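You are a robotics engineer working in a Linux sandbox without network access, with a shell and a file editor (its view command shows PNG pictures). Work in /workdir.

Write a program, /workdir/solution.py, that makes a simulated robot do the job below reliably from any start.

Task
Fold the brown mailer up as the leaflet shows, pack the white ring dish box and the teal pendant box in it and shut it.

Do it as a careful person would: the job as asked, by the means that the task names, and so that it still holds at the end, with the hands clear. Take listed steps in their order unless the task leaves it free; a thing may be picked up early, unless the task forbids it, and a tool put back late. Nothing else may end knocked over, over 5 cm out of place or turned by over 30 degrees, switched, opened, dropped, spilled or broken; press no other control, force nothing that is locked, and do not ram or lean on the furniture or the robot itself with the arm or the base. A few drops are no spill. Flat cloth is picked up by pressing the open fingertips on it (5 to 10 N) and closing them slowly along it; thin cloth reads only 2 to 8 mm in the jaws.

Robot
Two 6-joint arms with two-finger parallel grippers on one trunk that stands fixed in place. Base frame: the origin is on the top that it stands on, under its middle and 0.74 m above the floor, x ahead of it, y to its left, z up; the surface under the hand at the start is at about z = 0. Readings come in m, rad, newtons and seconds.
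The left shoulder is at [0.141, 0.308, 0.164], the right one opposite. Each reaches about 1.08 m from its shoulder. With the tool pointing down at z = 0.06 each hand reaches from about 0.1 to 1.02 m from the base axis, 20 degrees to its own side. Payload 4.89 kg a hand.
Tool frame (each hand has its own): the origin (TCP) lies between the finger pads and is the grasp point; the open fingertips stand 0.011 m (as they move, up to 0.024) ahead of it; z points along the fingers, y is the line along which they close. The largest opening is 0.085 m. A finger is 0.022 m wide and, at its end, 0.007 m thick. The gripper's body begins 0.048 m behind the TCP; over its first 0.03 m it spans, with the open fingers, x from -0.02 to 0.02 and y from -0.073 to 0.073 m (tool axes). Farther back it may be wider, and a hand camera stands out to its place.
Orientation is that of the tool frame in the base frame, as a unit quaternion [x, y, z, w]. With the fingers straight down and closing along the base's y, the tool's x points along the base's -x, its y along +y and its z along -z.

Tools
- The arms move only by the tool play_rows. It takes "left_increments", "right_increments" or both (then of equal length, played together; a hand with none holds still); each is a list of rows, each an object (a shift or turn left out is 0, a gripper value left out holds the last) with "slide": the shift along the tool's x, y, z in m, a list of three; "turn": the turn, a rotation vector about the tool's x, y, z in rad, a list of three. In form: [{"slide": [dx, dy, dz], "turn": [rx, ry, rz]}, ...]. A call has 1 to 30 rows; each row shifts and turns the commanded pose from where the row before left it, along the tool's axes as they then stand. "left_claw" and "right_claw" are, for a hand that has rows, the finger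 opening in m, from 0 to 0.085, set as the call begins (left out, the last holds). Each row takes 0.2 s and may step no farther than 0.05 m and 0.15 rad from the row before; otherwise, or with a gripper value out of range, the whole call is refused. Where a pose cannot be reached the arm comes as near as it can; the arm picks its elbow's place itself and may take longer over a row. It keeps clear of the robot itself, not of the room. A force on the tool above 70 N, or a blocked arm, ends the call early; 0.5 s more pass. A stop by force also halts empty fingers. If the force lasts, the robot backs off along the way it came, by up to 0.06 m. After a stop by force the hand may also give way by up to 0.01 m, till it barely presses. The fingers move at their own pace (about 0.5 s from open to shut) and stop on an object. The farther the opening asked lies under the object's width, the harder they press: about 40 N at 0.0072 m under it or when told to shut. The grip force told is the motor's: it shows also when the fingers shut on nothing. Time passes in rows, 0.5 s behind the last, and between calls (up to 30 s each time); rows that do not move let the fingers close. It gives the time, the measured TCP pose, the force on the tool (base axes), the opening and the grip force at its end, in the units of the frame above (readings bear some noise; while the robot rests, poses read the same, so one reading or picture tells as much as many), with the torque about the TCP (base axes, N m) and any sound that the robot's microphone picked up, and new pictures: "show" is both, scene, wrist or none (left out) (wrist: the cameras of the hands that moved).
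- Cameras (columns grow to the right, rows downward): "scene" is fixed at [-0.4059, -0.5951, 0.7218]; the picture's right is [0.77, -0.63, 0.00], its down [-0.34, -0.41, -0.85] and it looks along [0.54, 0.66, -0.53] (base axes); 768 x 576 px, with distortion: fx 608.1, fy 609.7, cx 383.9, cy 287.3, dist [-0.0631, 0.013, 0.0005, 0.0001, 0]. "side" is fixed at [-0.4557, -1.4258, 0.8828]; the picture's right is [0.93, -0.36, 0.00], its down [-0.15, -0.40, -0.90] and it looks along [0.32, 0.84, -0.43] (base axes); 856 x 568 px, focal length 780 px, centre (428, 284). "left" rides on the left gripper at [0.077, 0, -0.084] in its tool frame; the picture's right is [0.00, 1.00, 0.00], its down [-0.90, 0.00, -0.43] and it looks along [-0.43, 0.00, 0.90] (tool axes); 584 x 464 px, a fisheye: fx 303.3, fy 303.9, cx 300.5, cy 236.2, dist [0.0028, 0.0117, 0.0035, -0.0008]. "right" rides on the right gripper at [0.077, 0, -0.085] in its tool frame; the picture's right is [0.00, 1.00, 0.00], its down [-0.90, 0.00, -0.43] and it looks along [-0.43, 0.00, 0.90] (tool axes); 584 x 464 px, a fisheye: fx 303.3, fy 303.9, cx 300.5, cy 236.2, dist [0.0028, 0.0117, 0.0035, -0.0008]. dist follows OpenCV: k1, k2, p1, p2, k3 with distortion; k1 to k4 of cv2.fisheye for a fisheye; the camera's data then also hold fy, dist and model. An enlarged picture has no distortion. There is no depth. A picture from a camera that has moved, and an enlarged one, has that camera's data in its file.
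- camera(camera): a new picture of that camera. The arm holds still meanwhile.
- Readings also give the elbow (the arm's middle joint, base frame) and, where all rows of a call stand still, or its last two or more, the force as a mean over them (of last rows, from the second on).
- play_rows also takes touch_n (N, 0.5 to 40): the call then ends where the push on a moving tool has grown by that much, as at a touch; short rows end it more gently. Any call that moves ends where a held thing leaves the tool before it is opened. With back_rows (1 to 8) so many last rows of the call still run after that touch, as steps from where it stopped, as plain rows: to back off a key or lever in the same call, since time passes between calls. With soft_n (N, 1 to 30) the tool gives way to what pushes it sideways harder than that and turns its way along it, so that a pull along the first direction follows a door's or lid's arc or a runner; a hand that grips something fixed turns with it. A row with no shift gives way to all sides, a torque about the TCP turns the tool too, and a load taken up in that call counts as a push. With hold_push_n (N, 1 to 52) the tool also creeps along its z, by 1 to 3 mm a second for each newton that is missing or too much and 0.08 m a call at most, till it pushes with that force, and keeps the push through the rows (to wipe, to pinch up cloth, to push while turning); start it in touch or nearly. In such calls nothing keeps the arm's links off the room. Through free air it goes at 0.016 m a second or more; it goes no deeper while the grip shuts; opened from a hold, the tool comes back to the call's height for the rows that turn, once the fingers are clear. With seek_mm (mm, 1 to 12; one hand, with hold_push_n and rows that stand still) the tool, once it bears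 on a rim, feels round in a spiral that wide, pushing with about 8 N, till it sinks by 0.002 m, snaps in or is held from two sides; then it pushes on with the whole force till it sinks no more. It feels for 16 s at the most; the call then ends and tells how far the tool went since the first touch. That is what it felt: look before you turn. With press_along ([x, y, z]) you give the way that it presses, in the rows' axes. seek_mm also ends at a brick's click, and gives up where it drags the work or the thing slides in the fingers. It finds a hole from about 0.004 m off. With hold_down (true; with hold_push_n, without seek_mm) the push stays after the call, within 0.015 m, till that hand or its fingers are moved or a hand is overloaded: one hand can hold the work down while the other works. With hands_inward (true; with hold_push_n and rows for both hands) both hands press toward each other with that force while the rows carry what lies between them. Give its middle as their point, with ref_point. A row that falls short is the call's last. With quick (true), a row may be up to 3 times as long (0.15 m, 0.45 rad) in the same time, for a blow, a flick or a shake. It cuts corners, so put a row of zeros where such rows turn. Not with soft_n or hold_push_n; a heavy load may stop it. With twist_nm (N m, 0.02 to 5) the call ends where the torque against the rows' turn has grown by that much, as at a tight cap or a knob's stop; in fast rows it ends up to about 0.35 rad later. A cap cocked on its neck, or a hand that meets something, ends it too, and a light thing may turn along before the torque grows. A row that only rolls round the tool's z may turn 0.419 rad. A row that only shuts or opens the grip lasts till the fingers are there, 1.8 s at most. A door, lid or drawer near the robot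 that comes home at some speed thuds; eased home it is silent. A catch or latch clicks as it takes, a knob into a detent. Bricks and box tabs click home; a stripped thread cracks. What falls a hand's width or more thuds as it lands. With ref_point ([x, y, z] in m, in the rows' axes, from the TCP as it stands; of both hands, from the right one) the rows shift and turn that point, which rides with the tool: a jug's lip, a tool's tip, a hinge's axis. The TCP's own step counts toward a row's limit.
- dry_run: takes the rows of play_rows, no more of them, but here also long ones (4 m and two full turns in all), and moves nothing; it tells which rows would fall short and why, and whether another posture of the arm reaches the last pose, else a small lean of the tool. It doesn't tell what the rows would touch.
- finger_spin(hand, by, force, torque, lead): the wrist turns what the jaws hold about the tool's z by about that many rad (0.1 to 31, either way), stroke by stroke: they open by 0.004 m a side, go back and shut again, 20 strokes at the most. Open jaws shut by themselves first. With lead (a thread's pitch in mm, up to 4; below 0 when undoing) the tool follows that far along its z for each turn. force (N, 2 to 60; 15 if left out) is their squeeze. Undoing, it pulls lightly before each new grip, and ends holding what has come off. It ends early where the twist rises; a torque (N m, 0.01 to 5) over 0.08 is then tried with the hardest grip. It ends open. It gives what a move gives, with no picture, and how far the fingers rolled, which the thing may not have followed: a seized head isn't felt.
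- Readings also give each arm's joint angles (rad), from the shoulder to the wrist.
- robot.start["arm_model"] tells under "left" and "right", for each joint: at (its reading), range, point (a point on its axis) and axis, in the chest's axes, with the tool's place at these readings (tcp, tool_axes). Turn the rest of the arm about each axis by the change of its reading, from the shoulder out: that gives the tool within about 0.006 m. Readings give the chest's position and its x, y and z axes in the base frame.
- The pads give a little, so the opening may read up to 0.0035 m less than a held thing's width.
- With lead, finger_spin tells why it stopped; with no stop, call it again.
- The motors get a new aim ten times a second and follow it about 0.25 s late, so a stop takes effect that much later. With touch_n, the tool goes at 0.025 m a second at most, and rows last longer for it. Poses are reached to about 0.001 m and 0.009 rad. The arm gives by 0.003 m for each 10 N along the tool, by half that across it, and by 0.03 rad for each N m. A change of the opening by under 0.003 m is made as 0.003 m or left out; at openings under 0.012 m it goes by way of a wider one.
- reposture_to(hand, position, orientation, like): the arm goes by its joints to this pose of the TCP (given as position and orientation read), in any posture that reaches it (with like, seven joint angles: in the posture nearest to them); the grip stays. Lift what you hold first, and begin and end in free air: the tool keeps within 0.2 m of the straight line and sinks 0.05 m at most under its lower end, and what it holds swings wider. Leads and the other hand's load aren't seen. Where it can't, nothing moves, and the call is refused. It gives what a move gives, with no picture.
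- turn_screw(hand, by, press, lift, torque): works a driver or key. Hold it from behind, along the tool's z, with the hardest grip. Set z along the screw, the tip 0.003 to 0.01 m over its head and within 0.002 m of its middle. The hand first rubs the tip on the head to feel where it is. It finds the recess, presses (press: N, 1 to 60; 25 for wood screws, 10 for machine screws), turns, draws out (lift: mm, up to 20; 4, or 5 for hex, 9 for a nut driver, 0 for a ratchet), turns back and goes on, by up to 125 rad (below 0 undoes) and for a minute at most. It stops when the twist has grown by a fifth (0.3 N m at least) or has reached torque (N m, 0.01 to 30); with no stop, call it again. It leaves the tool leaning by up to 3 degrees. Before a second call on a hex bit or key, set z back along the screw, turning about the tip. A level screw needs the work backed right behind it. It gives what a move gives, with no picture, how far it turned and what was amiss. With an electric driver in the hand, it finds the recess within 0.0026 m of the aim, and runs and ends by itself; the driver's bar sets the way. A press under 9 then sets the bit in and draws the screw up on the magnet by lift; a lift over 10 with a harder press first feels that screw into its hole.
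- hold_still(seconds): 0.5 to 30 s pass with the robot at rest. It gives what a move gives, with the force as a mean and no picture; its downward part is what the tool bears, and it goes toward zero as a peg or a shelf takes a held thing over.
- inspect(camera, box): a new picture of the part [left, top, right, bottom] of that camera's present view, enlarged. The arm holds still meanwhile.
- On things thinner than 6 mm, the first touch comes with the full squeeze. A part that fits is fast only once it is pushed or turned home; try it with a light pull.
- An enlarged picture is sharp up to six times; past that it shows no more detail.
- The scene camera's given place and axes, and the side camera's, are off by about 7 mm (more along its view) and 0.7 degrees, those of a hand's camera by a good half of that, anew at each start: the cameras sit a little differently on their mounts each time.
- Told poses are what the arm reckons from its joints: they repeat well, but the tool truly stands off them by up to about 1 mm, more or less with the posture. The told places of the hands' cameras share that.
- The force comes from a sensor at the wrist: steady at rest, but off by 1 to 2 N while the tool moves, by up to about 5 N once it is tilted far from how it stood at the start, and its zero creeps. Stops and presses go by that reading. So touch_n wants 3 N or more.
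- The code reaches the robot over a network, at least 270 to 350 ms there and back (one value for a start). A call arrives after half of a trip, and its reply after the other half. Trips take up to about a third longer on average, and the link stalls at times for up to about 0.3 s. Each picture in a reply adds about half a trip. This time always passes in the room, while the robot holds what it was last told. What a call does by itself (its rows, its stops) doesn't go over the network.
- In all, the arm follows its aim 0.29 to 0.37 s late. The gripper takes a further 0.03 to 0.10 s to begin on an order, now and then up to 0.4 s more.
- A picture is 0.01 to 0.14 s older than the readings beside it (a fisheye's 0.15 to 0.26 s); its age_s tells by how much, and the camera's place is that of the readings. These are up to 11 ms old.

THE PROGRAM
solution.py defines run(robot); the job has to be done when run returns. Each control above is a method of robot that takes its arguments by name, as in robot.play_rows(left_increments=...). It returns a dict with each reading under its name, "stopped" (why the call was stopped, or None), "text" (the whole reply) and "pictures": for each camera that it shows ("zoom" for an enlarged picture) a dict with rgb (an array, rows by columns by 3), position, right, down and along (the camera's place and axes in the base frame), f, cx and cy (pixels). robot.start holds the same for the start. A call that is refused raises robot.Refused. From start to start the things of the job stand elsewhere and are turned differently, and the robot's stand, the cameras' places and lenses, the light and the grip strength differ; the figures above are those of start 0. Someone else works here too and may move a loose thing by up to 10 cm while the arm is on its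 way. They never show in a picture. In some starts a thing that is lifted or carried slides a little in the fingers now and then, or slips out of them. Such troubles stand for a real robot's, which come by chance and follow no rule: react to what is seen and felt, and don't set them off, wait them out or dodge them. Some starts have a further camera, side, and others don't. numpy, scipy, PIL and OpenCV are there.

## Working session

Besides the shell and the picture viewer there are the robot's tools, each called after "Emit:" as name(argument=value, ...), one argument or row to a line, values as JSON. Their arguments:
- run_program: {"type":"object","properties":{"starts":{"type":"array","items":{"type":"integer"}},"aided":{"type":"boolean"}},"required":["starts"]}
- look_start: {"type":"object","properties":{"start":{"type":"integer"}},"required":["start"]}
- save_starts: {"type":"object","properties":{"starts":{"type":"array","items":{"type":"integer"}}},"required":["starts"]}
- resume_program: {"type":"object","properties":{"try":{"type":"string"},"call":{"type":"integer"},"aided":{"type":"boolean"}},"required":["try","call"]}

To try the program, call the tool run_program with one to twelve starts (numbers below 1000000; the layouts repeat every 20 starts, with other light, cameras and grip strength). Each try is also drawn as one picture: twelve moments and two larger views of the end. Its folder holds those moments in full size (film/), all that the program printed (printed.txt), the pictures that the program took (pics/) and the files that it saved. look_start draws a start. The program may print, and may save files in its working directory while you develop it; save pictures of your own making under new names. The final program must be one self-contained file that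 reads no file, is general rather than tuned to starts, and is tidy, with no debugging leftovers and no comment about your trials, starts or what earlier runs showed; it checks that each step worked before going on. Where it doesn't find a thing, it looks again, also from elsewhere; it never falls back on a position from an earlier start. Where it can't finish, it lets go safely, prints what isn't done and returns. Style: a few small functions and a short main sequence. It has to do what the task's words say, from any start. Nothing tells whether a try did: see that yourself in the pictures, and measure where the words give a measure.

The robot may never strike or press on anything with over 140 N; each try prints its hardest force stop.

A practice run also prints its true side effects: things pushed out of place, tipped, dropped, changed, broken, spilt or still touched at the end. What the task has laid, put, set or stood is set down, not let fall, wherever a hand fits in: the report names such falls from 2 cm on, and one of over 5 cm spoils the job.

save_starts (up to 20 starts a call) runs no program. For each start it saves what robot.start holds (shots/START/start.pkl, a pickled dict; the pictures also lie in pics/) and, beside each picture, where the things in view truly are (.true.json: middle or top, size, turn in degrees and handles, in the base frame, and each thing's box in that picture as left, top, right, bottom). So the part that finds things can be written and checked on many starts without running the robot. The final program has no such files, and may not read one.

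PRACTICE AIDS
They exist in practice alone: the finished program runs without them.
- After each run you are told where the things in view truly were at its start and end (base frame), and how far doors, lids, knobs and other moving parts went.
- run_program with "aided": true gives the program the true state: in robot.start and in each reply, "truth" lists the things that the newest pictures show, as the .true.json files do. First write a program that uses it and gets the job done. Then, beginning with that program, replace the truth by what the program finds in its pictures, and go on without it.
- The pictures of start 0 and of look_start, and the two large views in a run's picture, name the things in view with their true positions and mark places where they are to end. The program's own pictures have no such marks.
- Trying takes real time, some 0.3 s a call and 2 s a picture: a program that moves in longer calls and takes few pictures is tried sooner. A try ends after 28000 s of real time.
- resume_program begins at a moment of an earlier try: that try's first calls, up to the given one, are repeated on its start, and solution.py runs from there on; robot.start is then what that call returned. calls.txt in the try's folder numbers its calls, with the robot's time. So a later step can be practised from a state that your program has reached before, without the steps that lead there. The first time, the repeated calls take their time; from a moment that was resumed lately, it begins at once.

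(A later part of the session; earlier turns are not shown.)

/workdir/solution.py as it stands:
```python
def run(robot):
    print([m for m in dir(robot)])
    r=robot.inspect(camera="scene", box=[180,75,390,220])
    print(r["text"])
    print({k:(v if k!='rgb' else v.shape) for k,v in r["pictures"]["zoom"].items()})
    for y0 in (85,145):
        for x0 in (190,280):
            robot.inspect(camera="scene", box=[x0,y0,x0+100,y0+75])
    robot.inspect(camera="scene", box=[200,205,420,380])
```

Emit:
run_program(
  starts=[16],
  aided=true,
)

```text
start 16: the program ran to its end; ended at 3 s after 6 calls; force stops 0; side effects: none; picture: runs/002_start16/film.png
truly, at the start (base frame, m): brown mailer middle [0.116, 0.208, 0.002], turned -75.0 degrees; white ring dish box middle [0.358, -0.023, 0.01], turned 103.0 degrees; brown mailer inside top [0.12, 0.209, 0.003], turned -75.0 degrees; teal pendant box middle [0.153, -0.145, 0.009], turned -168.0 degrees; mailer leaflet middle [0.507, 0.288, 0.133], turned -86.0 degrees; brown mailer right lid wing middle [0.302, 0.155, 0.002], turned to 0.0 degrees (shut 90.0, open 0.0); brown mailer tuck flap middle [0.352, 0.271, 0.002], turned to -0.0 degrees (shut 90.0, open 0.0); brown mailer right back ear middle [0.224, 0.125, 0.002], turned to 0.0 degrees (shut 90.0, open 0.0); brown mailer lid middle [0.276, 0.251, 0.002], turned to -0.0 degrees (shut 90.0, open 0.0); brown mailer left lid wing middle [0.25, 0.347, 0.002], turned to 0.0 degrees (shut 90.0, open 0.0); brown mailer right inner wall middle [0.165, 0.026, 0.002], turned to 0.0 degrees (shut 90.0, open 0.0); brown mailer right wall top middle [0.157, 0.059, 0.002], turned to 0.0 degrees (shut 90.0, open 0.0); brown mailer back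 wall middle [0.197, 0.229, 0.002], turned to -0.0 degrees (shut 90.0, open 0.0); brown mailer right outer wall middle [0.148, 0.092, 0.002], turned to -0.0 degrees (shut 90.0, open 0.0); brown mailer left back ear middle [0.167, 0.333, 0.002], turned to 0.0 degrees (shut 90.0, open 0.0)
truly, at the end (base frame, m): brown mailer middle [0.116, 0.208, 0.002], turned -75.0 degrees; white ring dish box middle [0.358, -0.023, 0.01], turned 103.0 degrees; brown mailer inside top [0.12, 0.209, 0.003], turned -75.0 degrees; teal pendant box middle [0.153, -0.145, 0.009], turned -168.0 degrees; mailer leaflet middle [0.507, 0.288, 0.133], turned -86.0 degrees; brown mailer right lid wing middle [0.302, 0.155, 0.002], turned to 0.0 degrees (shut 90.0, open 0.0); brown mailer tuck flap middle [0.352, 0.271, 0.002], turned to -0.0 degrees (shut 90.0, open 0.0); brown mailer right back ear middle [0.224, 0.125, 0.002], turned to 0.0 degrees (shut 90.0, open 0.0); brown mailer lid middle [0.276, 0.251, 0.002], turned to -0.0 degrees (shut 90.0, open 0.0); brown mailer left lid wing middle [0.25, 0.347, 0.002], turned to 0.0 degrees (shut 90.0, open 0.0); brown mailer right inner wall middle [0.165, 0.026, 0.002], turned to 0.0 degrees (shut 90.0, open 0.0); brown mailer right wall top middle [0.157, 0.059, 0.002], turned to 0.0 degrees (shut 90.0, open 0.0); brown mailer back wall middle [0.197, 0.229, 0.002], turned to -0.0 degrees (shut 90.0, open 0.0); brown mailer right outer wall middle [0.148, 0.092, 0.002], turned to -0.0 degrees (shut 90.0, open 0.0); brown mailer left back ear middle [0.167, 0.333, 0.002], turned to 0.0 degrees (shut 90.0, open 0.0)
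truly, parts that move: brown mailer right lid wing turns from 90 (shut) to 0 (open) degrees: 0 at the start, 0 to 0 on the way, 0 at the end; brown mailer tuck flap turns from 90 (shut) to 0 (open) degrees: -0 at the start, -0 to -0 on the way, -0 at the end; brown mailer right back ear turns from 90 (shut) to 0 (open) degrees: 0 at the start, 0 to 0 on the way, 0 at the end; brown mailer lid turns from 90 (shut) to 0 (open) degrees: -0 at the start, -0 to -0 on the way, -0 at the end; brown mailer left lid wing turns from 90 (shut) to 0 (open) degrees: 0 at the start, 0 to 0 on the way, 0 at the end; brown mailer right inner wall turns from 90 (shut) to 0 (open) degrees: 0 at the start, 0 to 0 on the way, 0 at the end; brown mailer right wall top turns from 90 (shut) to 0 (open) degrees: 0 at the start, 0 to 0 on the way, 0 at the end; brown mailer back wall turns from 90 (shut) to 0 (open) degrees: -0 at the start, -0 to -0 on the way, -0 at the end
['Refused', '__class__', '__delattr__', '__dict__', '__dir__', '__doc__', '__eq__', '__firstlineno__', '__format__', '__ge__', '__getattr__', '__getattribute__', '__getstate__', '__gt__', '__hash__', '__init__', '__init_subclass__', '__le__', '__lt__', '__module__', '__ne__', '__new__', '__reduce__', '__reduce_ex__', '__repr__', '__setattr__', '__sizeof__', '__static_attributes__', '__str__', '__subclasshook__', '__weakref__', '_answer', '_n', 'start']
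3.51 times; it has an f, cx and cy of its own
{'position': array([-0.1015,  0.0061,  0.8305]), 'right': array([ 0.1045, -0.9945,  0.    ]), 'down': array([-0.9273, -0.0975, -0.3613]), 'along': array([ 0.3593,  0.0378, -0.9324]), 'f': 1250.5, 'cx': 746.0, 'cy': 793.7, 'age_s': 0.026, 'rgb': (576, 768, 3)}
```

```bash
cd /workdir; ls -R runs/002_start16; cat runs/002_start16/calls.txt
```

```text
runs/002_start16:
calls.txt
film
film.png
pics
printed.txt
solution.py

runs/002_start16/film:
00_0s.png
01_0s.png
02_0s.png
03_0s.png
04_0s.png
05_0s.png
06_3s.png
07_3s.png
08_3s.png
09_3s.png
10_3s.png
11_3s.png

runs/002_start16/pics:
000_left.json
000_left.png
000_right.json
000_right.png
000_scene.json
000_scene.png
000_side.json
000_side.png
001_zoom.json
001_zoom.png
002_zoom.json
002_zoom.png
003_zoom.json
003_zoom.png
004_zoom.json
004_zoom.png
005_zoom.json
005_zoom.png
006_zoom.json
006_zoom.png
1 0.2 s inspect
2 0.7 s inspect
3 1.2 s inspect
4 1.7 s inspect
5 2.2 s inspect
6 2.7 s inspect
```

View /workdir/runs/002_start16/film.png

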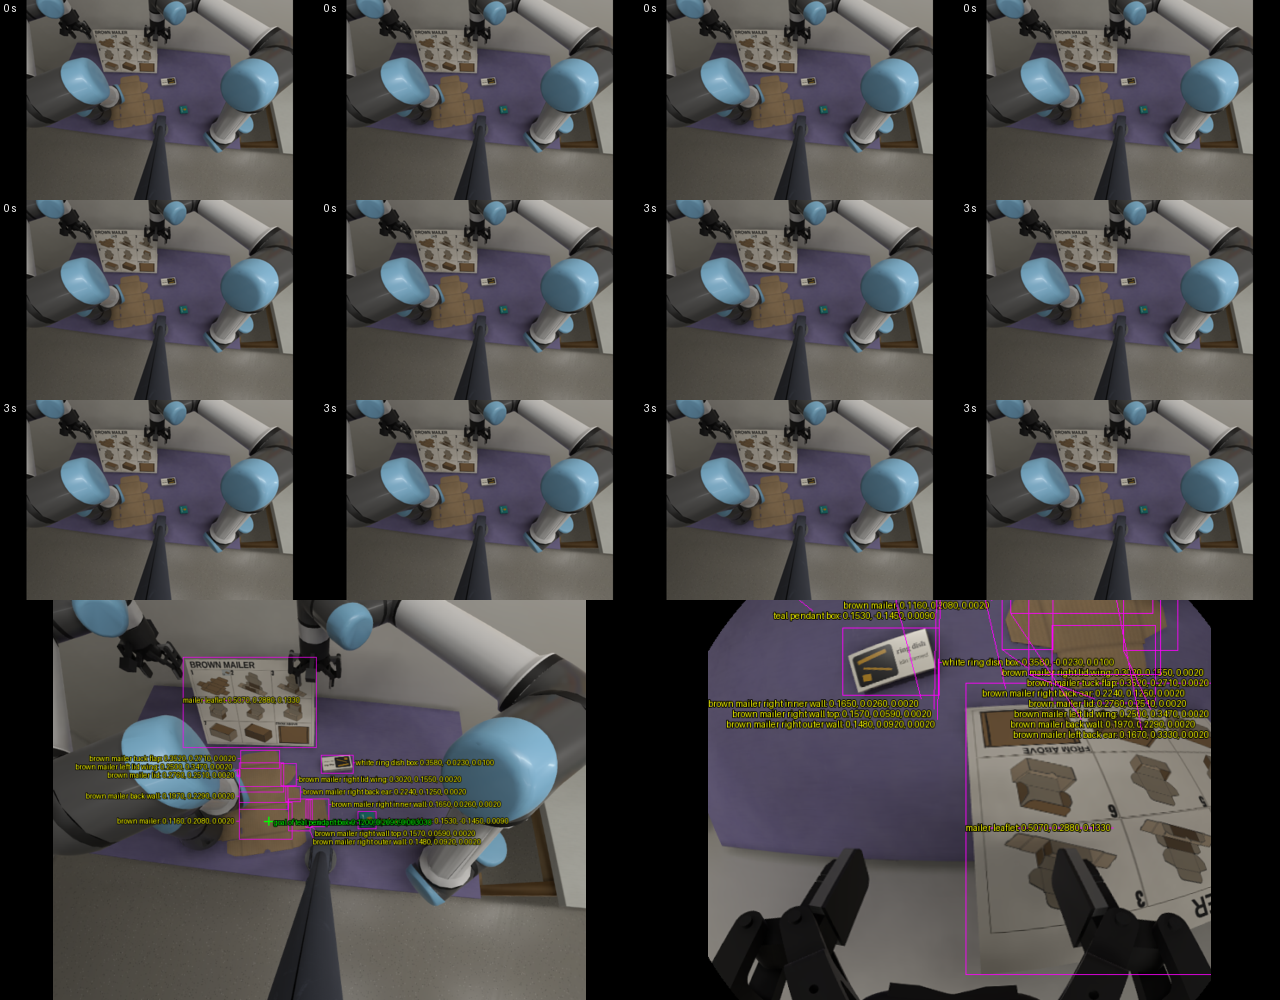

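```bash
cd /workdir; cat > tile.py <<'E'
import sys
from PIL import Image
def tile(files,out,cols=2,scale=1.0):
    ims=[Image.open(f).convert('RGB') for f in files]
    if scale!=1: ims=[m.resize((int(m.width*scale),int(m.height*scale)),Image.LANCZOS) for m in ims]
    w=max(m.width for m in ims);h=max(m.height for m in ims)
    W=Image.new('RGB',(w*cols,h*((len(ims)+cols-1)//cols)))
    from PIL import ImageDraw
    d=ImageDraw.Draw(W)
    for i,m in enumerate(ims):
        W.paste(m,((i%cols)*w,(i//cols)*h)); d.text(((i%cols)*w+3,(i//cols)*h+3),files[i].split('/')[-1],fill=(255,255,0))
    W.save(out)
if __name__=='__main__':
    tile(sys.argv[4:],sys.argv[1],int(sys.argv[2]),float(sys.argv[3]))
E
python3 tile.py tmp/a.png 3 0.85 runs/002_start16/pics/00[1-6]_zoom.png
```

```text
(no output)
```

View /workdir/tmp/a.png

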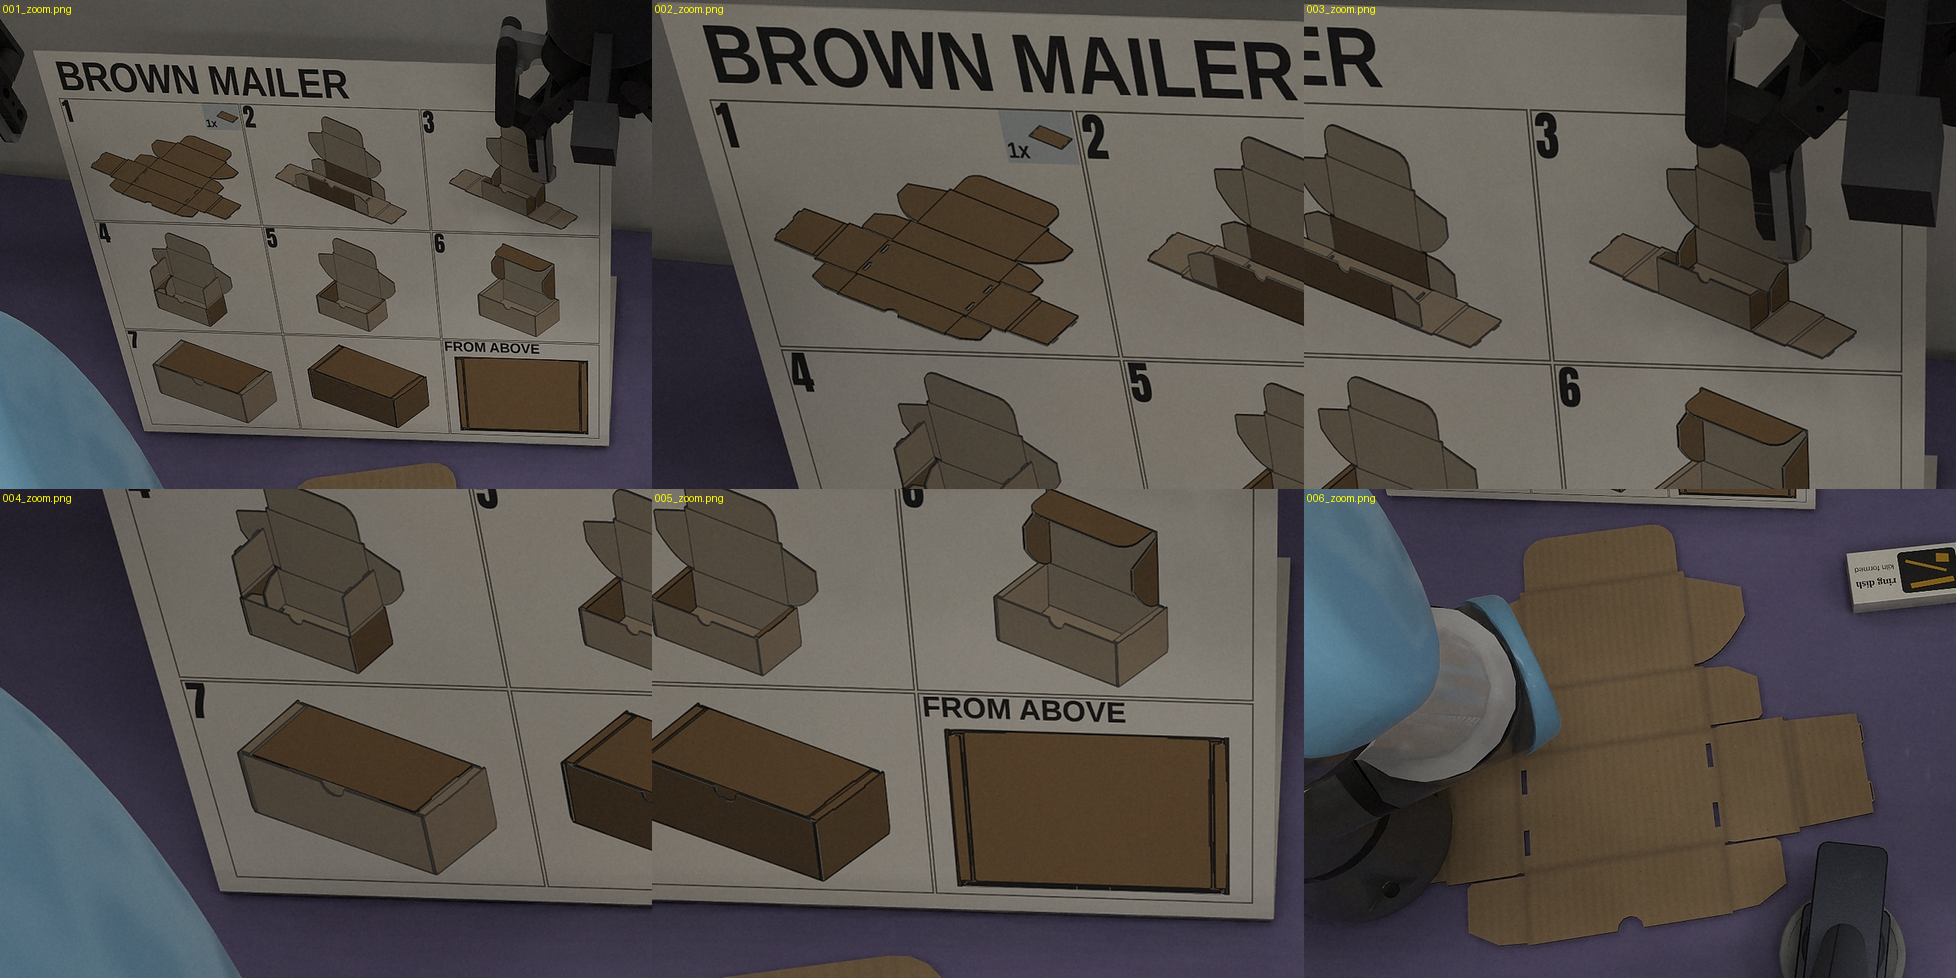

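```bash
cd /workdir; python3 -c "
import scipy,cv2,numpy;print(scipy.__version__,cv2.__version__,numpy.__version__)
try:
  import matplotlib; print('mpl')
except Exception as e: print(e)
"
mkdir -p dev; cat > dev/base.py <<'E'
import numpy as np, cv2, pickle
from scipy.spatial.transform import Rotation as Rot
np.set_printoptions(precision=4, suppress=True, linewidth=200)
HANDS = ("left", "right")
rad = np.radians

def unit(v):
    v = np.asarray(v, float)
    return v / np.linalg.norm(v)

def rot(axis, deg):
    return Rot.from_rotvec(unit(axis) * rad(deg)).as_matrix()

DOWN = np.diag([-1.0, 1.0, -1.0])
def down(yaw):
    return rot([0, 0, 1], yaw) @ DOWN

class Bot:
    def __init__(self, robot):
        self.robot = robot
        self.last = robot.start
        self.cmd = {}
        self.log = []
        for h in HANDS:
            self.sync(h)

    def pose(self, h):
        r = self.last
        return np.array(r[h + "_position"], float), Rot.from_quat(r[h + "_orientation"]).as_matrix()

    def force(self, h):
        return np.array(self.last[h + "_contact_force"], float)

    def sync(self, h):
        self.cmd[h] = self.pose(h)

    def go(self, paths, step=0.04, turn=0.13, claws=None, **opt):
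        """paths: hand -> list of poses (equal length)."""
        n = max(len(p) for p in paths.values())
        cur = {h: self.cmd[h] for h in paths}
        dense = {h: [] for h in paths}
        for i in range(n):
            tgt = {h: p[min(i, len(p) - 1)] for h, p in paths.items()}
            rv = {h: Rot.from_matrix(cur[h][1].T @ tgt[h][1]).as_rotvec() for h in paths}
            k = max(max(np.linalg.norm(np.asarray(tgt[h][0]) - cur[h][0]) / step, np.linalg.norm(rv[h]) / turn) for h in paths)
            k = max(1, int(np.ceil(k - 1e-6)))
            for h in paths:
                for j in range(1, k + 1):
                    s = j / k
                    dense[h].append((cur[h][0] + s * (np.asarray(tgt[h][0]) - cur[h][0]), cur[h][1] @ Rot.from_rotvec(s * rv[h]).as_matrix()))
                cur[h] = dense[h][-1]
        total = len(next(iter(dense.values())))
        show = opt.pop("show", None)
        for a in range(0, total, 30):
            args = dict(opt)
            for h in paths:
                rows = []
                p0, R0 = self.cmd[h]
                for p, R in dense[h][a:a + 30]:
                    rows.append({"slide": (R0.T @ (p - p0)).tolist(), "turn": Rot.from_matrix(R0.T @ R).as_rotvec().tolist()})
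                    p0, R0 = p, R
                args[h + "_increments"] = rows
                self.cmd[h] = (p0, R0)
                if claws and h in claws and a == 0:
                    args[h + "_claw"] = float(claws[h])
            if show and a + 30 >= total:
                args["show"] = show
            self.last = r = self.robot.play_rows(**args)
            self.keep(r)
            if r["stopped"]:
                for h in paths:
                    self.sync(h)
                return r
        return r

    def keep(self, r):
        self.log.append({k: v for k, v in r.items() if k != "pictures"})
        pickle.dump(self.log, open("log.pkl", "wb"))

    def to(self, h, p, R=None, claw=None, **opt):
        R = self.cmd[h][1] if R is None else R
        return self.go({h: [(np.array(p, float), R)]}, claws=None if claw is None else {h: claw}, **opt)

    def by(self, h, d, **opt):
        return self.to(h, self.cmd[h][0] + np.array(d), **opt)

    def cam(self, c):
        r = self.robot.camera(camera=c)
        self.keep(r)
        return r
E
cat > dev/kin.py <<'E'
import numpy as np, pickle
from scipy.spatial.transform import Rotation as Rot
M=pickle.load(open('/workdir/shots/0/start.pkl','rb'))['arm_model']
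CH=np.array([0,0,0.164])
def fk(h,q):
    m=M[h]; R=np.eye(3); t=np.zeros(3); pts=[];axs=[]
    for i in range(7):
        a=np.array(m['axis'][i]);p=np.array(m['point'][i])
        pts.append(R@p+t+CH); axs.append(R@a)
        if i==2: continue
        Ri=Rot.from_rotvec(a/np.linalg.norm(a)*(q[i]-m['at'][i])).as_matrix()
        t=t+R@(p-Ri@p); R=R@Ri
    return R@np.array(m['tcp'])+t+CH, R@np.array(m['tool_axes']).T, np.array(pts), np.array(axs)
def ik(h,p,R,q0):
    q=np.array(q0,float)
    for it in range(100):
        pp,RR,pts,axs=fk(h,q)
        e=np.r_[p-pp,Rot.from_matrix(R@RR.T).as_rotvec()]
        if np.linalg.norm(e)<1e-5: return q,True
        J=np.vstack([np.cross(axs,pp-pts).T,axs.T])
        dq=J.T@np.linalg.solve(J@J.T+1e-5*np.eye(6),e)
        q+=dq*min(1,0.3/np.abs(dq).max())
    return q,False
E
cat > dev/e1.py <<'E'

def run(robot):
    b=Bot(robot)
    r=b.go({"left":[(b.cmd["left"][0]*[1,1,0]+[0,0,.4],down(0)),([0.36,0.42,0.4],down(-60))],"right":[(b.cmd["right"][0]*[1,1,0]+[0,0,.4],down(0)),([0.25,-0.1,0.4],down(90))]},show="both",claws={"left":0,"right":0.085})
    print(r["text"][:1500]); print([k for k in r])
    r=b.to("right",[0.2,0.12,0.32],rot([1,0,0],-20)@down(90),show="both")
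    print(r["stopped"], r["right_position"])
    r=b.to("right",[0.14,0.12,0.2],rot([1,0,0],-20)@down(90),show="both")
    print(r["stopped"], r["right_position"])
    b.cam("side")
    d=robot.dry_run(right_increments=[{"slide":(b.cmd["right"][1].T@np.array([-0.01,-0.008,0])).tolist()}]*20)
    print(d)
E
cat > mk <<'E'
#!/bin/bash
cd /workdir; cat "$@" > solution.py; python3 -m py_compile solution.py
E
chmod +x mk; ./mk dev/base.py dev/e1.py
```

```text
1.16.1 4.12.0 2.3.5
No module named 'matplotlib'
```

Emit:
run_program(
  starts=[19],
  aided=true,
)

```text
start 19: the program ran to its end; ended at 11 s after 5 calls; force stops 0; side effects: none; picture: runs/003_start19/film.png
truly, at the start (base frame, m): brown mailer middle [0.109, 0.189, 0.002], turned -107.0 degrees; white ring dish box middle [0.34, -0.127, 0.01], turned -95.0 degrees; brown mailer inside top [0.113, 0.188, 0.003], turned -107.0 degrees; teal pendant box middle [0.284, -0.259, 0.009], turned 1.0 degrees; mailer leaflet middle [0.52, 0.223, 0.133], turned -77.0 degrees; brown mailer tuck flap middle [0.342, 0.118, 0.002], turned to -0.0 degrees (shut 90.0, open 0.0); brown mailer left lid wing middle [0.296, 0.236, 0.002], turned to 0.0 degrees (shut 90.0, open 0.0); brown mailer right lid wing middle [0.239, 0.046, 0.002], turned to 0.0 degrees (shut 90.0, open 0.0)
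truly, at the end (base frame, m): brown mailer middle [0.109, 0.189, 0.002], turned -107.0 degrees; white ring dish box middle [0.34, -0.127, 0.01], turned -95.0 degrees; brown mailer inside top [0.113, 0.188, 0.003], turned -107.0 degrees; teal pendant box middle [0.284, -0.259, 0.009], turned 1.0 degrees; brown mailer right back ear middle [0.156, 0.062, 0.002], turned to 0.0 degrees (shut 90.0, open 0.0); brown mailer back wall middle [0.189, 0.165, 0.002], turned to -0.0 degrees (shut 90.0, open 0.0); brown mailer right outer wall middle [0.074, 0.075, 0.002], turned to -0.0 degrees (shut 90.0, open 0.0); brown mailer right wall top middle [0.064, 0.042, 0.002], turned to 0.0 degrees (shut 90.0, open 0.0); brown mailer right lid wing middle [0.239, 0.046, 0.002], turned to 0.0 degrees (shut 90.0, open 0.0); brown mailer lid middle [0.267, 0.141, 0.002], turned to -0.0 degrees (shut 90.0, open 0.0); brown mailer right inner wall middle [0.055, 0.01, 0.002], turned to 0.0 degrees (shut 90.0, open 0.0); brown mailer right front ear middle [-0.001, 0.11, 0.002], turned to -0.0 degrees (shut 90.0, open 0.0); brown mailer front wall middle [0.03, 0.213, 0.002], turned to 0.0 degrees (shut 90.0, open 0.0); brown mailer left back ear middle [0.219, 0.269, 0.002], turned to 0.0 degrees (shut 90.0, open 0.0); brown mailer left outer wall middle [0.144, 0.303, 0.002], turned to -0.0 degrees (shut 90.0, open 0.0); brown mailer left lid wing middle [0.296, 0.236, 0.002], turned to 0.0 degrees (shut 90.0, open 0.0)
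truly, parts that move: brown mailer tuck flap turns from 90 (shut) to 0 (open) degrees: -0 at the start, -0 to -0 on the way, -0 at the end; brown mailer left lid wing turns from 90 (shut) to 0 (open) degrees: 0 at the start, 0 to 0 on the way, 0 at the end; brown mailer right lid wing turns from 90 (shut) to 0 (open) degrees: 0 at the start, 0 to 0 on the way, 0 at the end; brown mailer right back ear turns from 90 (shut) to 0 (open) degrees: 0 at the start, 0 to 0 on the way, 0 at the end; brown mailer left inner wall turns from 90 (shut) to 0 (open) degrees: 0 at the start, 0 to 0 on the way, 0 at the end; brown mailer left back ear turns from 90 (shut) to 0 (open) degrees: 0 at the start, 0 to 0 on the way, 0 at the end; brown mailer back wall turns from 90 (shut) to 0 (open) degrees: -0 at the start, -0 to -0 on the way, -0 at the end; brown mailer lid turns from 90 (shut) to 0 (open) degrees: -0 at the start, -0 to -0 on the way, -0 at the end
name': 'brown mailer right back ear', 'centre': [0.156, 0.062, 0.002], 'handles': [[0.148, 0.046, 0.002]], 'moves': 'turns', 'axis': [-0.96, 0.29, 0.0], 'pivot': [0.165, 0.083, 0.002], 'now': 0.0, 'shut_open': [90.0, 0.0]}, {'name': 'brown mailer back wall', 'centre': [0.189, 0.165, 0.002], 'moves': 'turns', 'axis': [-0.29, -0.96, 0.0], 'pivot': [0.159, 0.174, 0.002], 'now': -0.0, 'shut_open': [90.0, 0.0]}, {'name': 'brown mailer right outer wall', 'centre': [0.074, 0.075, 0.002], 'moves': 'turns', 'axis': [-0.96, 0.29, 0.0], 'pivot': [0.083, 0.105, 0.002], 'now': -0.0, 'shut_open': [90.0, 0.0]}, {'name': 'brown mailer right wall top', 'centre': [0.064, 0.042, 0.002], 'moves': 'turns', 'axis': [-0.96, 0.29, 0.0], 'pivot': [0.065, 0.045, 0.002], 'now': 0.0, 'shut_open': [90.0, 0.0]}, {'name': 'brown mailer right lid wing', 'centre':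 [0.239, 0.046, 0.002], 'handles': [[0.242, 0.021, 0.002]], 'moves': 'turns', 'axis': [-0.96, 0.29, 0.0], 'pivot': [0.243, 0.068, 0.002], 'now': 0.0, 'shut_open': [90.0, 0.0]}, {'name': 'brown mailer lid', 'centre': [0.267, 0.141, 0.002], 'moves': 'turns', 'axis': [-0.29, -0.96, 0.0], 'pivot': [0.219, 0.156, 0.002], 'now': -0.0, 'shut_open': [90.0, 0.0]}, {'name': 'brown mailer right inner wall', 'centre': [0.055, 0.01, 0.002], 'handles': [[0.048, -0.012, 0.002]], 'moves': 'turns', 'axis': [-0.96, 0.29, 0.0], 'pivot': [0.063, 0.039, 0.002], 'now': 0.0, 'shut_open': [90.0, 0.0]}, {'name': 'brown mailer right front ear', 'centre': [-0.001, 0.11, 0.002], 'handles': [[-0.002, 0.092, 0.002]], 'moves': 'turns', 'axis': [-0.96, 0.29, 0.0], 'pivot': [0.004, 0.132, 0.002], 'now': -0.0, 'shut_open': [90.0, 0.0]}, {'name': 'brown mailer front wall', 'centre': [0.03, 0.213, 0.002], 'moves': 'turns', 'axis': [0.29, 0.96, 0.0], 'pivot': [0.059, 0.204, 0.002], 'now': 0.0, 'shut_open': [90.0, 0.0]}, {'name': 'brown mailer left back ear', 'centre': [0.219, 0.269, 0.002], 'handles': [[0.22, 0.286, 0.002]], 'moves': 'turns', 'axis': [0.96, -0.29, 0.0], 'pivot': [0.214, 0.246, 0.002], 'now': 0.0, 'shut_open': [90.0, 0.0]}, {'name': 'brown mailer left outer wall', 'centre': [0.144, 0.303, 0.002], 'moves': 'turns', 'axis': [0.96, -0.29, 0.0], 'pivot': [0.135, 0.274, 0.002], 'now': -0.0, 'shut_open': [90.0, 0.0]}, {'name': 'brown mailer left lid wing', 'centre': [0.296, 0.236, 0.002], 'handles': [[0.313, 0.255, 0.002]], 'moves': 'turns', 'axis': [0.96, -0.29, 0.0], 'pivot': [0.288, 0.215, 0.002], 'now': 0.0, 'shut_open': [90.0, 0.0]}], 'pictures': {}}
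```

```bash
cd /workdir; ls runs/003_start19 runs/003_start19/pics | tr '\n' ' '; cut -c1-600 runs/003_start19/printed.txt; python3 tile.py tmp/a.png 3 0.85 runs/003_start19/pics/00[1-9]_*.png
```

```text
runs/003_start19: calls.txt film film.png log.pkl pics printed.txt solution.py  runs/003_start19/pics: 000_left.json 000_left.png 000_right.json 000_right.png 000_scene.json 000_scene.png 000_side.json 000_side.png 001_left.json 001_left.png 001_right.json 001_right.png 001_scene.json 001_scene.png 002_right.json 002_right.png 002_scene.json 002_scene.png 003_right.json 003_right.png 003_scene.json 003_scene.png 004_side.json 004_side.png t: 4.4
left_position: [0.3601, 0.4194, 0.3996]
left_orientation: [0.499, 0.866, 0.001, 0.0]
left_contact_force: [0.0, 0.1, -0.1]
left_moment: [-0.02, 0.0, 0.0]
left_grip_width: 0.0
left_gripper_force: 19.4
left_joint angles: [-0.459, -0.513, 0.0, 1.806, 1.295, 1.573, -1.504]
left_elbow: [-0.1241, 0.3211, 0.534]
right_position: [0.2498, -0.0998, 0.3999]
right_orientation: [-0.706, 0.708, 0.0, 0.001]
right_contact_force: [0.8, 0.0, 0.1]
right_moment: [0.02, 0.11, 0.02]
right_grip_width: 0.0852
right_gripper_force: 0.1
right_joint angles: [0.667, -0.332, 0.0, 1.707, 1.379, 1.569, -0.904]
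right_elbow: [-0.053, -0.5, 0.5663]
left joints allow a turn about the tool's z of: [1.396, -4.538]
right joints allow a turn about the tool's z of: [3.84, -2.094]
chest position: [-0.0, 0.0003, 0.164]
chest axes: [[1.0, 0.0, 0.0], [0.0, 1.0, 0.0], [0.0, 0.0, 1.0]]
['stopped', 'text', 't', 'left_position', 'left_orientation', 'left_contact_force', 'left_moment', 'left_grip_width', 'left_gripper_force', 'left_joint angles', 'left_elbow', 'right_position', 'right_orientation', 'right_contact_force', 'right_moment', 'right_grip_width', 'right_gripper_force', 'right_joint angles', 'right_elbow', "left joints allow a turn about the tool's z of", "right joints allow a turn about the tool's z of", 'chest position', 'chest axes', 'truth', 'pictures']
None [0.2003, 0.1202, 0.3203]
None [0.1403, 0.1207, 0.2002]
{'stopped': None, 'text': 'right hand would fall short: row 7, 8, 9, 10, 11, 12, 13, 14, 15, 16, 17, 18, 19, 20 (row 7: the arm would meet the other arm; short by 0.003 m and 0.0 rad; no clear posture reaches the last pose from here; it does with the tool turned by [0.367, -0.349, 0.122] rad about the base axes)', 'right hand would fall short': 'row 7, 8, 9, 10, 11, 12, 13, 14, 15, 16, 17, 18, 19, 20 (row 7: the arm would meet the other arm; short by 0.003 m and 0.0 rad; no clear posture reaches the last pose from here; it does with the tool turned by [0.367, -0.349, 0.122] rad about the base 
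```

View /workdir/tmp/a.png

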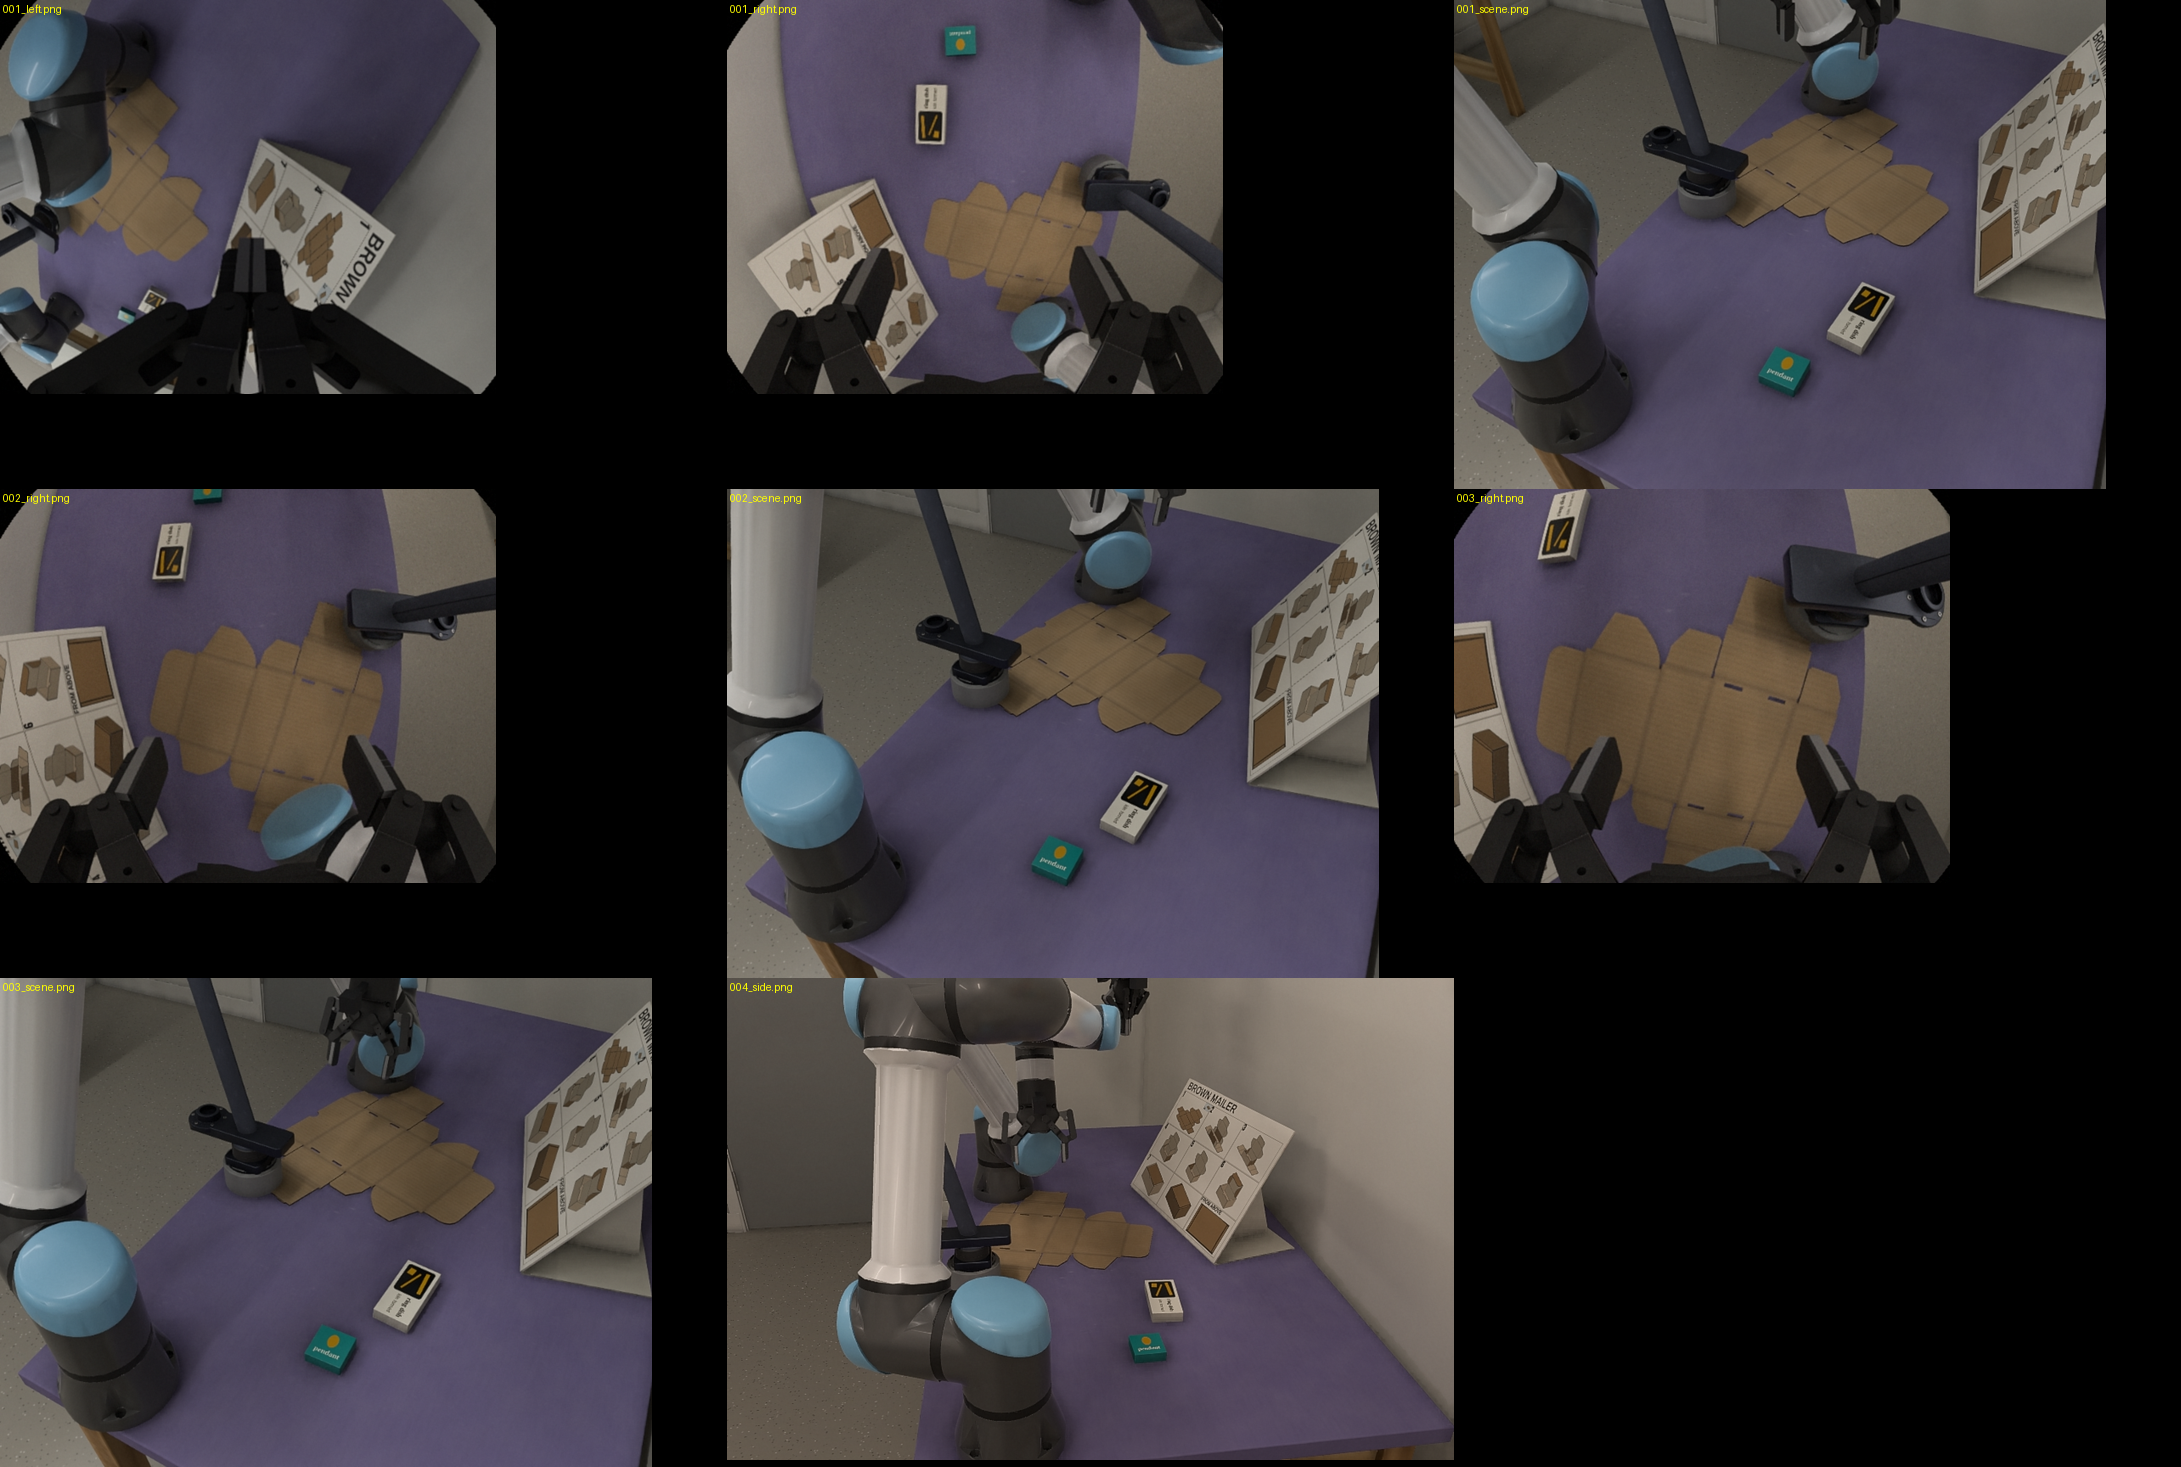

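```bash
cd /workdir; cat > dev/cam.py <<'E'

def project(pic, pts):
    """Pixels of base-frame points, and whether they lie in front of the camera."""
    d = np.asarray(pts, float) - np.asarray(pic["position"])
    x, y, z = d @ np.asarray(pic["right"]), d @ np.asarray(pic["down"]), d @ np.asarray(pic["along"])
    k = pic.get("dist")
    if pic.get("model") == "fisheye":
        r = np.hypot(x, y) + 1e-12
        t = np.arctan2(r, z)
        s = t * (1 + k[0] * t**2 + k[1] * t**4 + k[2] * t**6 + k[3] * t**8) / r
        a, b, ok = x * s, y * s, t < 1.02
    else:
        ok = z > 0.01
        z = np.where(ok, z, 1.0)
        a, b = x / z, y / z
        r2 = a * a + b * b
        ok = ok & (r2 < 2.0)
        if k is not None:
            s = 1 + k[0] * r2 + k[1] * r2**2 + k[4] * r2**3
            a, b = (a * s + 2 * k[2] * a * b + k[3] * (r2 + 2 * a * a), b * s + k[2] * (r2 + 2 * b * b) + 2 * k[3] * a * b)
    uv = np.stack([pic["f"] * a + pic["cx"], pic.get("fy", pic["f"]) * b + pic["cy"]], -1)
    h, w = pic["rgb"].shape[:2]
    return uv, ok & (uv[..., 0] > 1) & (uv[..., 0] < w - 2) & (uv[..., 1] > 1) & (uv[..., 1] < h - 2)

def zoom_at(robot, pic, cam, p, r):
    uv, _ = project(pic, np.array([p]))
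    u, v = uv[0]
    s = pic["f"] * r / np.linalg.norm(np.asarray(p) - pic["position"])
    h, w = pic["rgb"].shape[:2]
    box = [max(0, u - s * w / h), max(0, v - s), min(w, u + s * w / h), min(h, v + s)]
    return robot.inspect(camera=cam, box=[int(x) for x in box])
E
cat > dev/util.py <<'E'
import numpy as np, cv2, json, pickle, glob
from PIL import Image
exec(open('/workdir/dev/cam.py').read())
np.set_printoptions(precision=4, suppress=True, linewidth=200)
def load(f):
    f=f.replace('.png','')
    p=json.load(open(f+'.json')); p={k:(np.array(v) if isinstance(v,list) else v) for k,v in p.items()}
    p['rgb']=np.array(Image.open(f+'.png').convert('RGB')); return p
def rect(pic,o,ex,ey,xr,yr,res,grid=0.01,gain=1.3):
    xs=np.arange(xr[0],xr[1],res);ys=np.arange(yr[1],yr[0],-res)
    X,Y=np.meshgrid(xs,ys)
    P=np.asarray(o)+X[...,None]*np.asarray(ex)+Y[...,None]*np.asarray(ey)
    uv,ok=project(pic,P)
    im=cv2.remap(pic['rgb'],uv[...,0].astype('f'),uv[...,1].astype('f'),cv2.INTER_CUBIC)
    im=np.clip(im*gain,0,255).astype('uint8');im[~ok]=0
    if grid:
        ov=im.copy()
        for i in range(int(np.ceil(xr[0]/grid)),int(xr[1]/grid)+1):
            u=int(round((i*grid-xr[0])/res)); cv2.line(ov,(u,0),(u,len(ys)),(0,255,0) if i%5==0 else (0,160,255),1)
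            if i%5==0: cv2.putText(im,str(round(i*grid*1000)),(u+2,12),0,0.45,(255,255,0),1); cv2.putText(ov,str(round(i*grid*1000)),(u+2,12),0,0.45,(255,255,0),1)
        for i in range(int(np.ceil(yr[0]/grid)),int(yr[1]/grid)+1):
            v=int(round((yr[1]-i*grid)/res)); cv2.line(ov,(0,v),(len(xs),v),(0,255,0) if i%5==0 else (0,160,255),1)
            if i%5==0: cv2.putText(im,str(round(i*grid*1000)),(2,v-2),0,0.45,(255,255,0),1); cv2.putText(ov,str(round(i*grid*1000)),(2,v-2),0,0.45,(255,255,0),1)
        im=cv2.addWeighted(im,0.72,ov,0.28,0)
    return im
def save(im,f='/workdir/tmp/a.png'): Image.fromarray(im).save(f)
def lastrun(k=-1): return sorted(glob.glob('/workdir/runs/*'))[k]
E
cat > dev/e2.py <<'E'

def run(robot):
    b=Bot(robot)
    r=b.go({"left":[(b.cmd["left"][0]*[1,1,0]+[0,0,.4],down(0)),([0.4,0.7,0.4],down(0))],"right":[(b.cmd["right"][0]*[1,1,0]+[0,0,.4],down(0)),([0.4,-0.3,0.3],down(60))]})
    pic=robot.start["pictures"]["side"]
    p=np.array([0.45,-0.3,0.22]); ray=unit(p-pic["position"])
    x=-ray; z=unit(np.array([0,0,-1.])-x*(-x[2])); R=np.c_[x,np.cross(z,x),z]
    for w in (0.085,0.054,0.025,0):
        b.to("right",p,R,claw=w); b.to("right",p,R)
        b.keep(zoom_at(robot,pic,"side",p-z*0.07,0.11))
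    b.to("right",p,R@rot([0,0,1],90))
    b.keep(zoom_at(robot,pic,"side",p-z*0.07,0.11))
    b.keep(zoom_at(robot,pic,"side",p-z*0.14,0.2))
    r=b.to("right",[0.3,-0.1,0.3],down(90),claw=0.085)
    r=b.to("right",[0.22,0.2,0.2],rot([1,0,0],-15)@down(90),show="wrist")
    pic=r["pictures"]["right"]
    for q in ([0.08,0.06,0],[0.2,0.06,0],[0.3,0.1,0],[0.04,0.15,0]):
        b.keep(zoom_at(robot,pic,"right",q,0.07))
E
./mk dev/base.py dev/cam.py dev/e2.py
```

```text
(no output)
```

Emit:
run_program(
  starts=[19],
  aided=true,
)

```text
start 19: the program ran to its end; ended at 31 s after 22 calls; force stops 0; side effects: none; picture: runs/004_start19/film.png
truly, at the start (base frame, m): brown mailer middle [0.109, 0.189, 0.002], turned -107.0 degrees; white ring dish box middle [0.34, -0.127, 0.01], turned -95.0 degrees; brown mailer inside top [0.113, 0.188, 0.003], turned -107.0 degrees; teal pendant box middle [0.284, -0.259, 0.009], turned 1.0 degrees; mailer leaflet middle [0.52, 0.223, 0.133], turned -77.0 degrees; brown mailer tuck flap middle [0.342, 0.118, 0.002], turned to -0.0 degrees (shut 90.0, open 0.0); brown mailer left lid wing middle [0.296, 0.236, 0.002], turned to 0.0 degrees (shut 90.0, open 0.0); brown mailer right lid wing middle [0.239, 0.046, 0.002], turned to 0.0 degrees (shut 90.0, open 0.0)
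truly, at the end (base frame, m): brown mailer middle [0.109, 0.189, 0.002], turned -107.0 degrees; white ring dish box middle [0.34, -0.127, 0.01], turned -95.0 degrees; brown mailer inside top [0.113, 0.188, 0.003], turned -107.0 degrees; teal pendant box middle [0.284, -0.259, 0.009], turned 1.0 degrees; brown mailer lid middle [0.267, 0.141, 0.002], turned to -0.0 degrees (shut 90.0, open 0.0); brown mailer back wall middle [0.189, 0.165, 0.002], turned to -0.0 degrees (shut 90.0, open 0.0); brown mailer right lid wing middle [0.239, 0.046, 0.002], turned to 0.0 degrees (shut 90.0, open 0.0); brown mailer tuck flap middle [0.342, 0.118, 0.002], turned to -0.0 degrees (shut 90.0, open 0.0); brown mailer left lid wing middle [0.296, 0.236, 0.002], turned to 0.0 degrees (shut 90.0, open 0.0); brown mailer right back ear middle [0.156, 0.062, 0.002], turned to 0.0 degrees (shut 90.0, open 0.0); brown mailer left back ear middle [0.219, 0.269, 0.002], turned to 0.0 degrees (shut 90.0, open 0.0); brown mailer right outer wall middle [0.074, 0.075, 0.002], turned to -0.0 degrees (shut 90.0, open 0.0); brown mailer left outer wall middle [0.144, 0.303, 0.002], turned to -0.0 degrees (shut 90.0, open 0.0); brown mailer right wall top middle [0.064, 0.042, 0.002], turned to 0.0 degrees (shut 90.0, open 0.0); brown mailer left wall top middle [0.154, 0.336, 0.002], turned to 0.0 degrees (shut 90.0, open 0.0); brown mailer front wall middle [0.03, 0.213, 0.002], turned to 0.0 degrees (shut 90.0, open 0.0)
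truly, parts that move: brown mailer tuck flap turns from 90 (shut) to 0 (open) degrees: -0 at the start, -0 to -0 on the way, -0 at the end; brown mailer left lid wing turns from 90 (shut) to 0 (open) degrees: 0 at the start, 0 to 0 on the way, 0 at the end; brown mailer right lid wing turns from 90 (shut) to 0 (open) degrees: 0 at the start, 0 to 0 on the way, 0 at the end; brown mailer right back ear turns from 90 (shut) to 0 (open) degrees: 0 at the start, 0 to 0 on the way, 0 at the end; brown mailer lid turns from 90 (shut) to 0 (open) degrees: -0 at the start, -0 to -0 on the way, -0 at the end; brown mailer right inner wall turns from 90 (shut) to 0 (open) degrees: 0 at the start, 0 to 0 on the way, 0 at the end; brown mailer right wall top turns from 90 (shut) to 0 (open) degrees: 0 at the start, 0 to 0 on the way, 0 at the end; brown mailer right outer wall turns from 90 (shut) to 0 (open) degrees: -0 at the start, -0 to -0 on the way, -0 at the end
```

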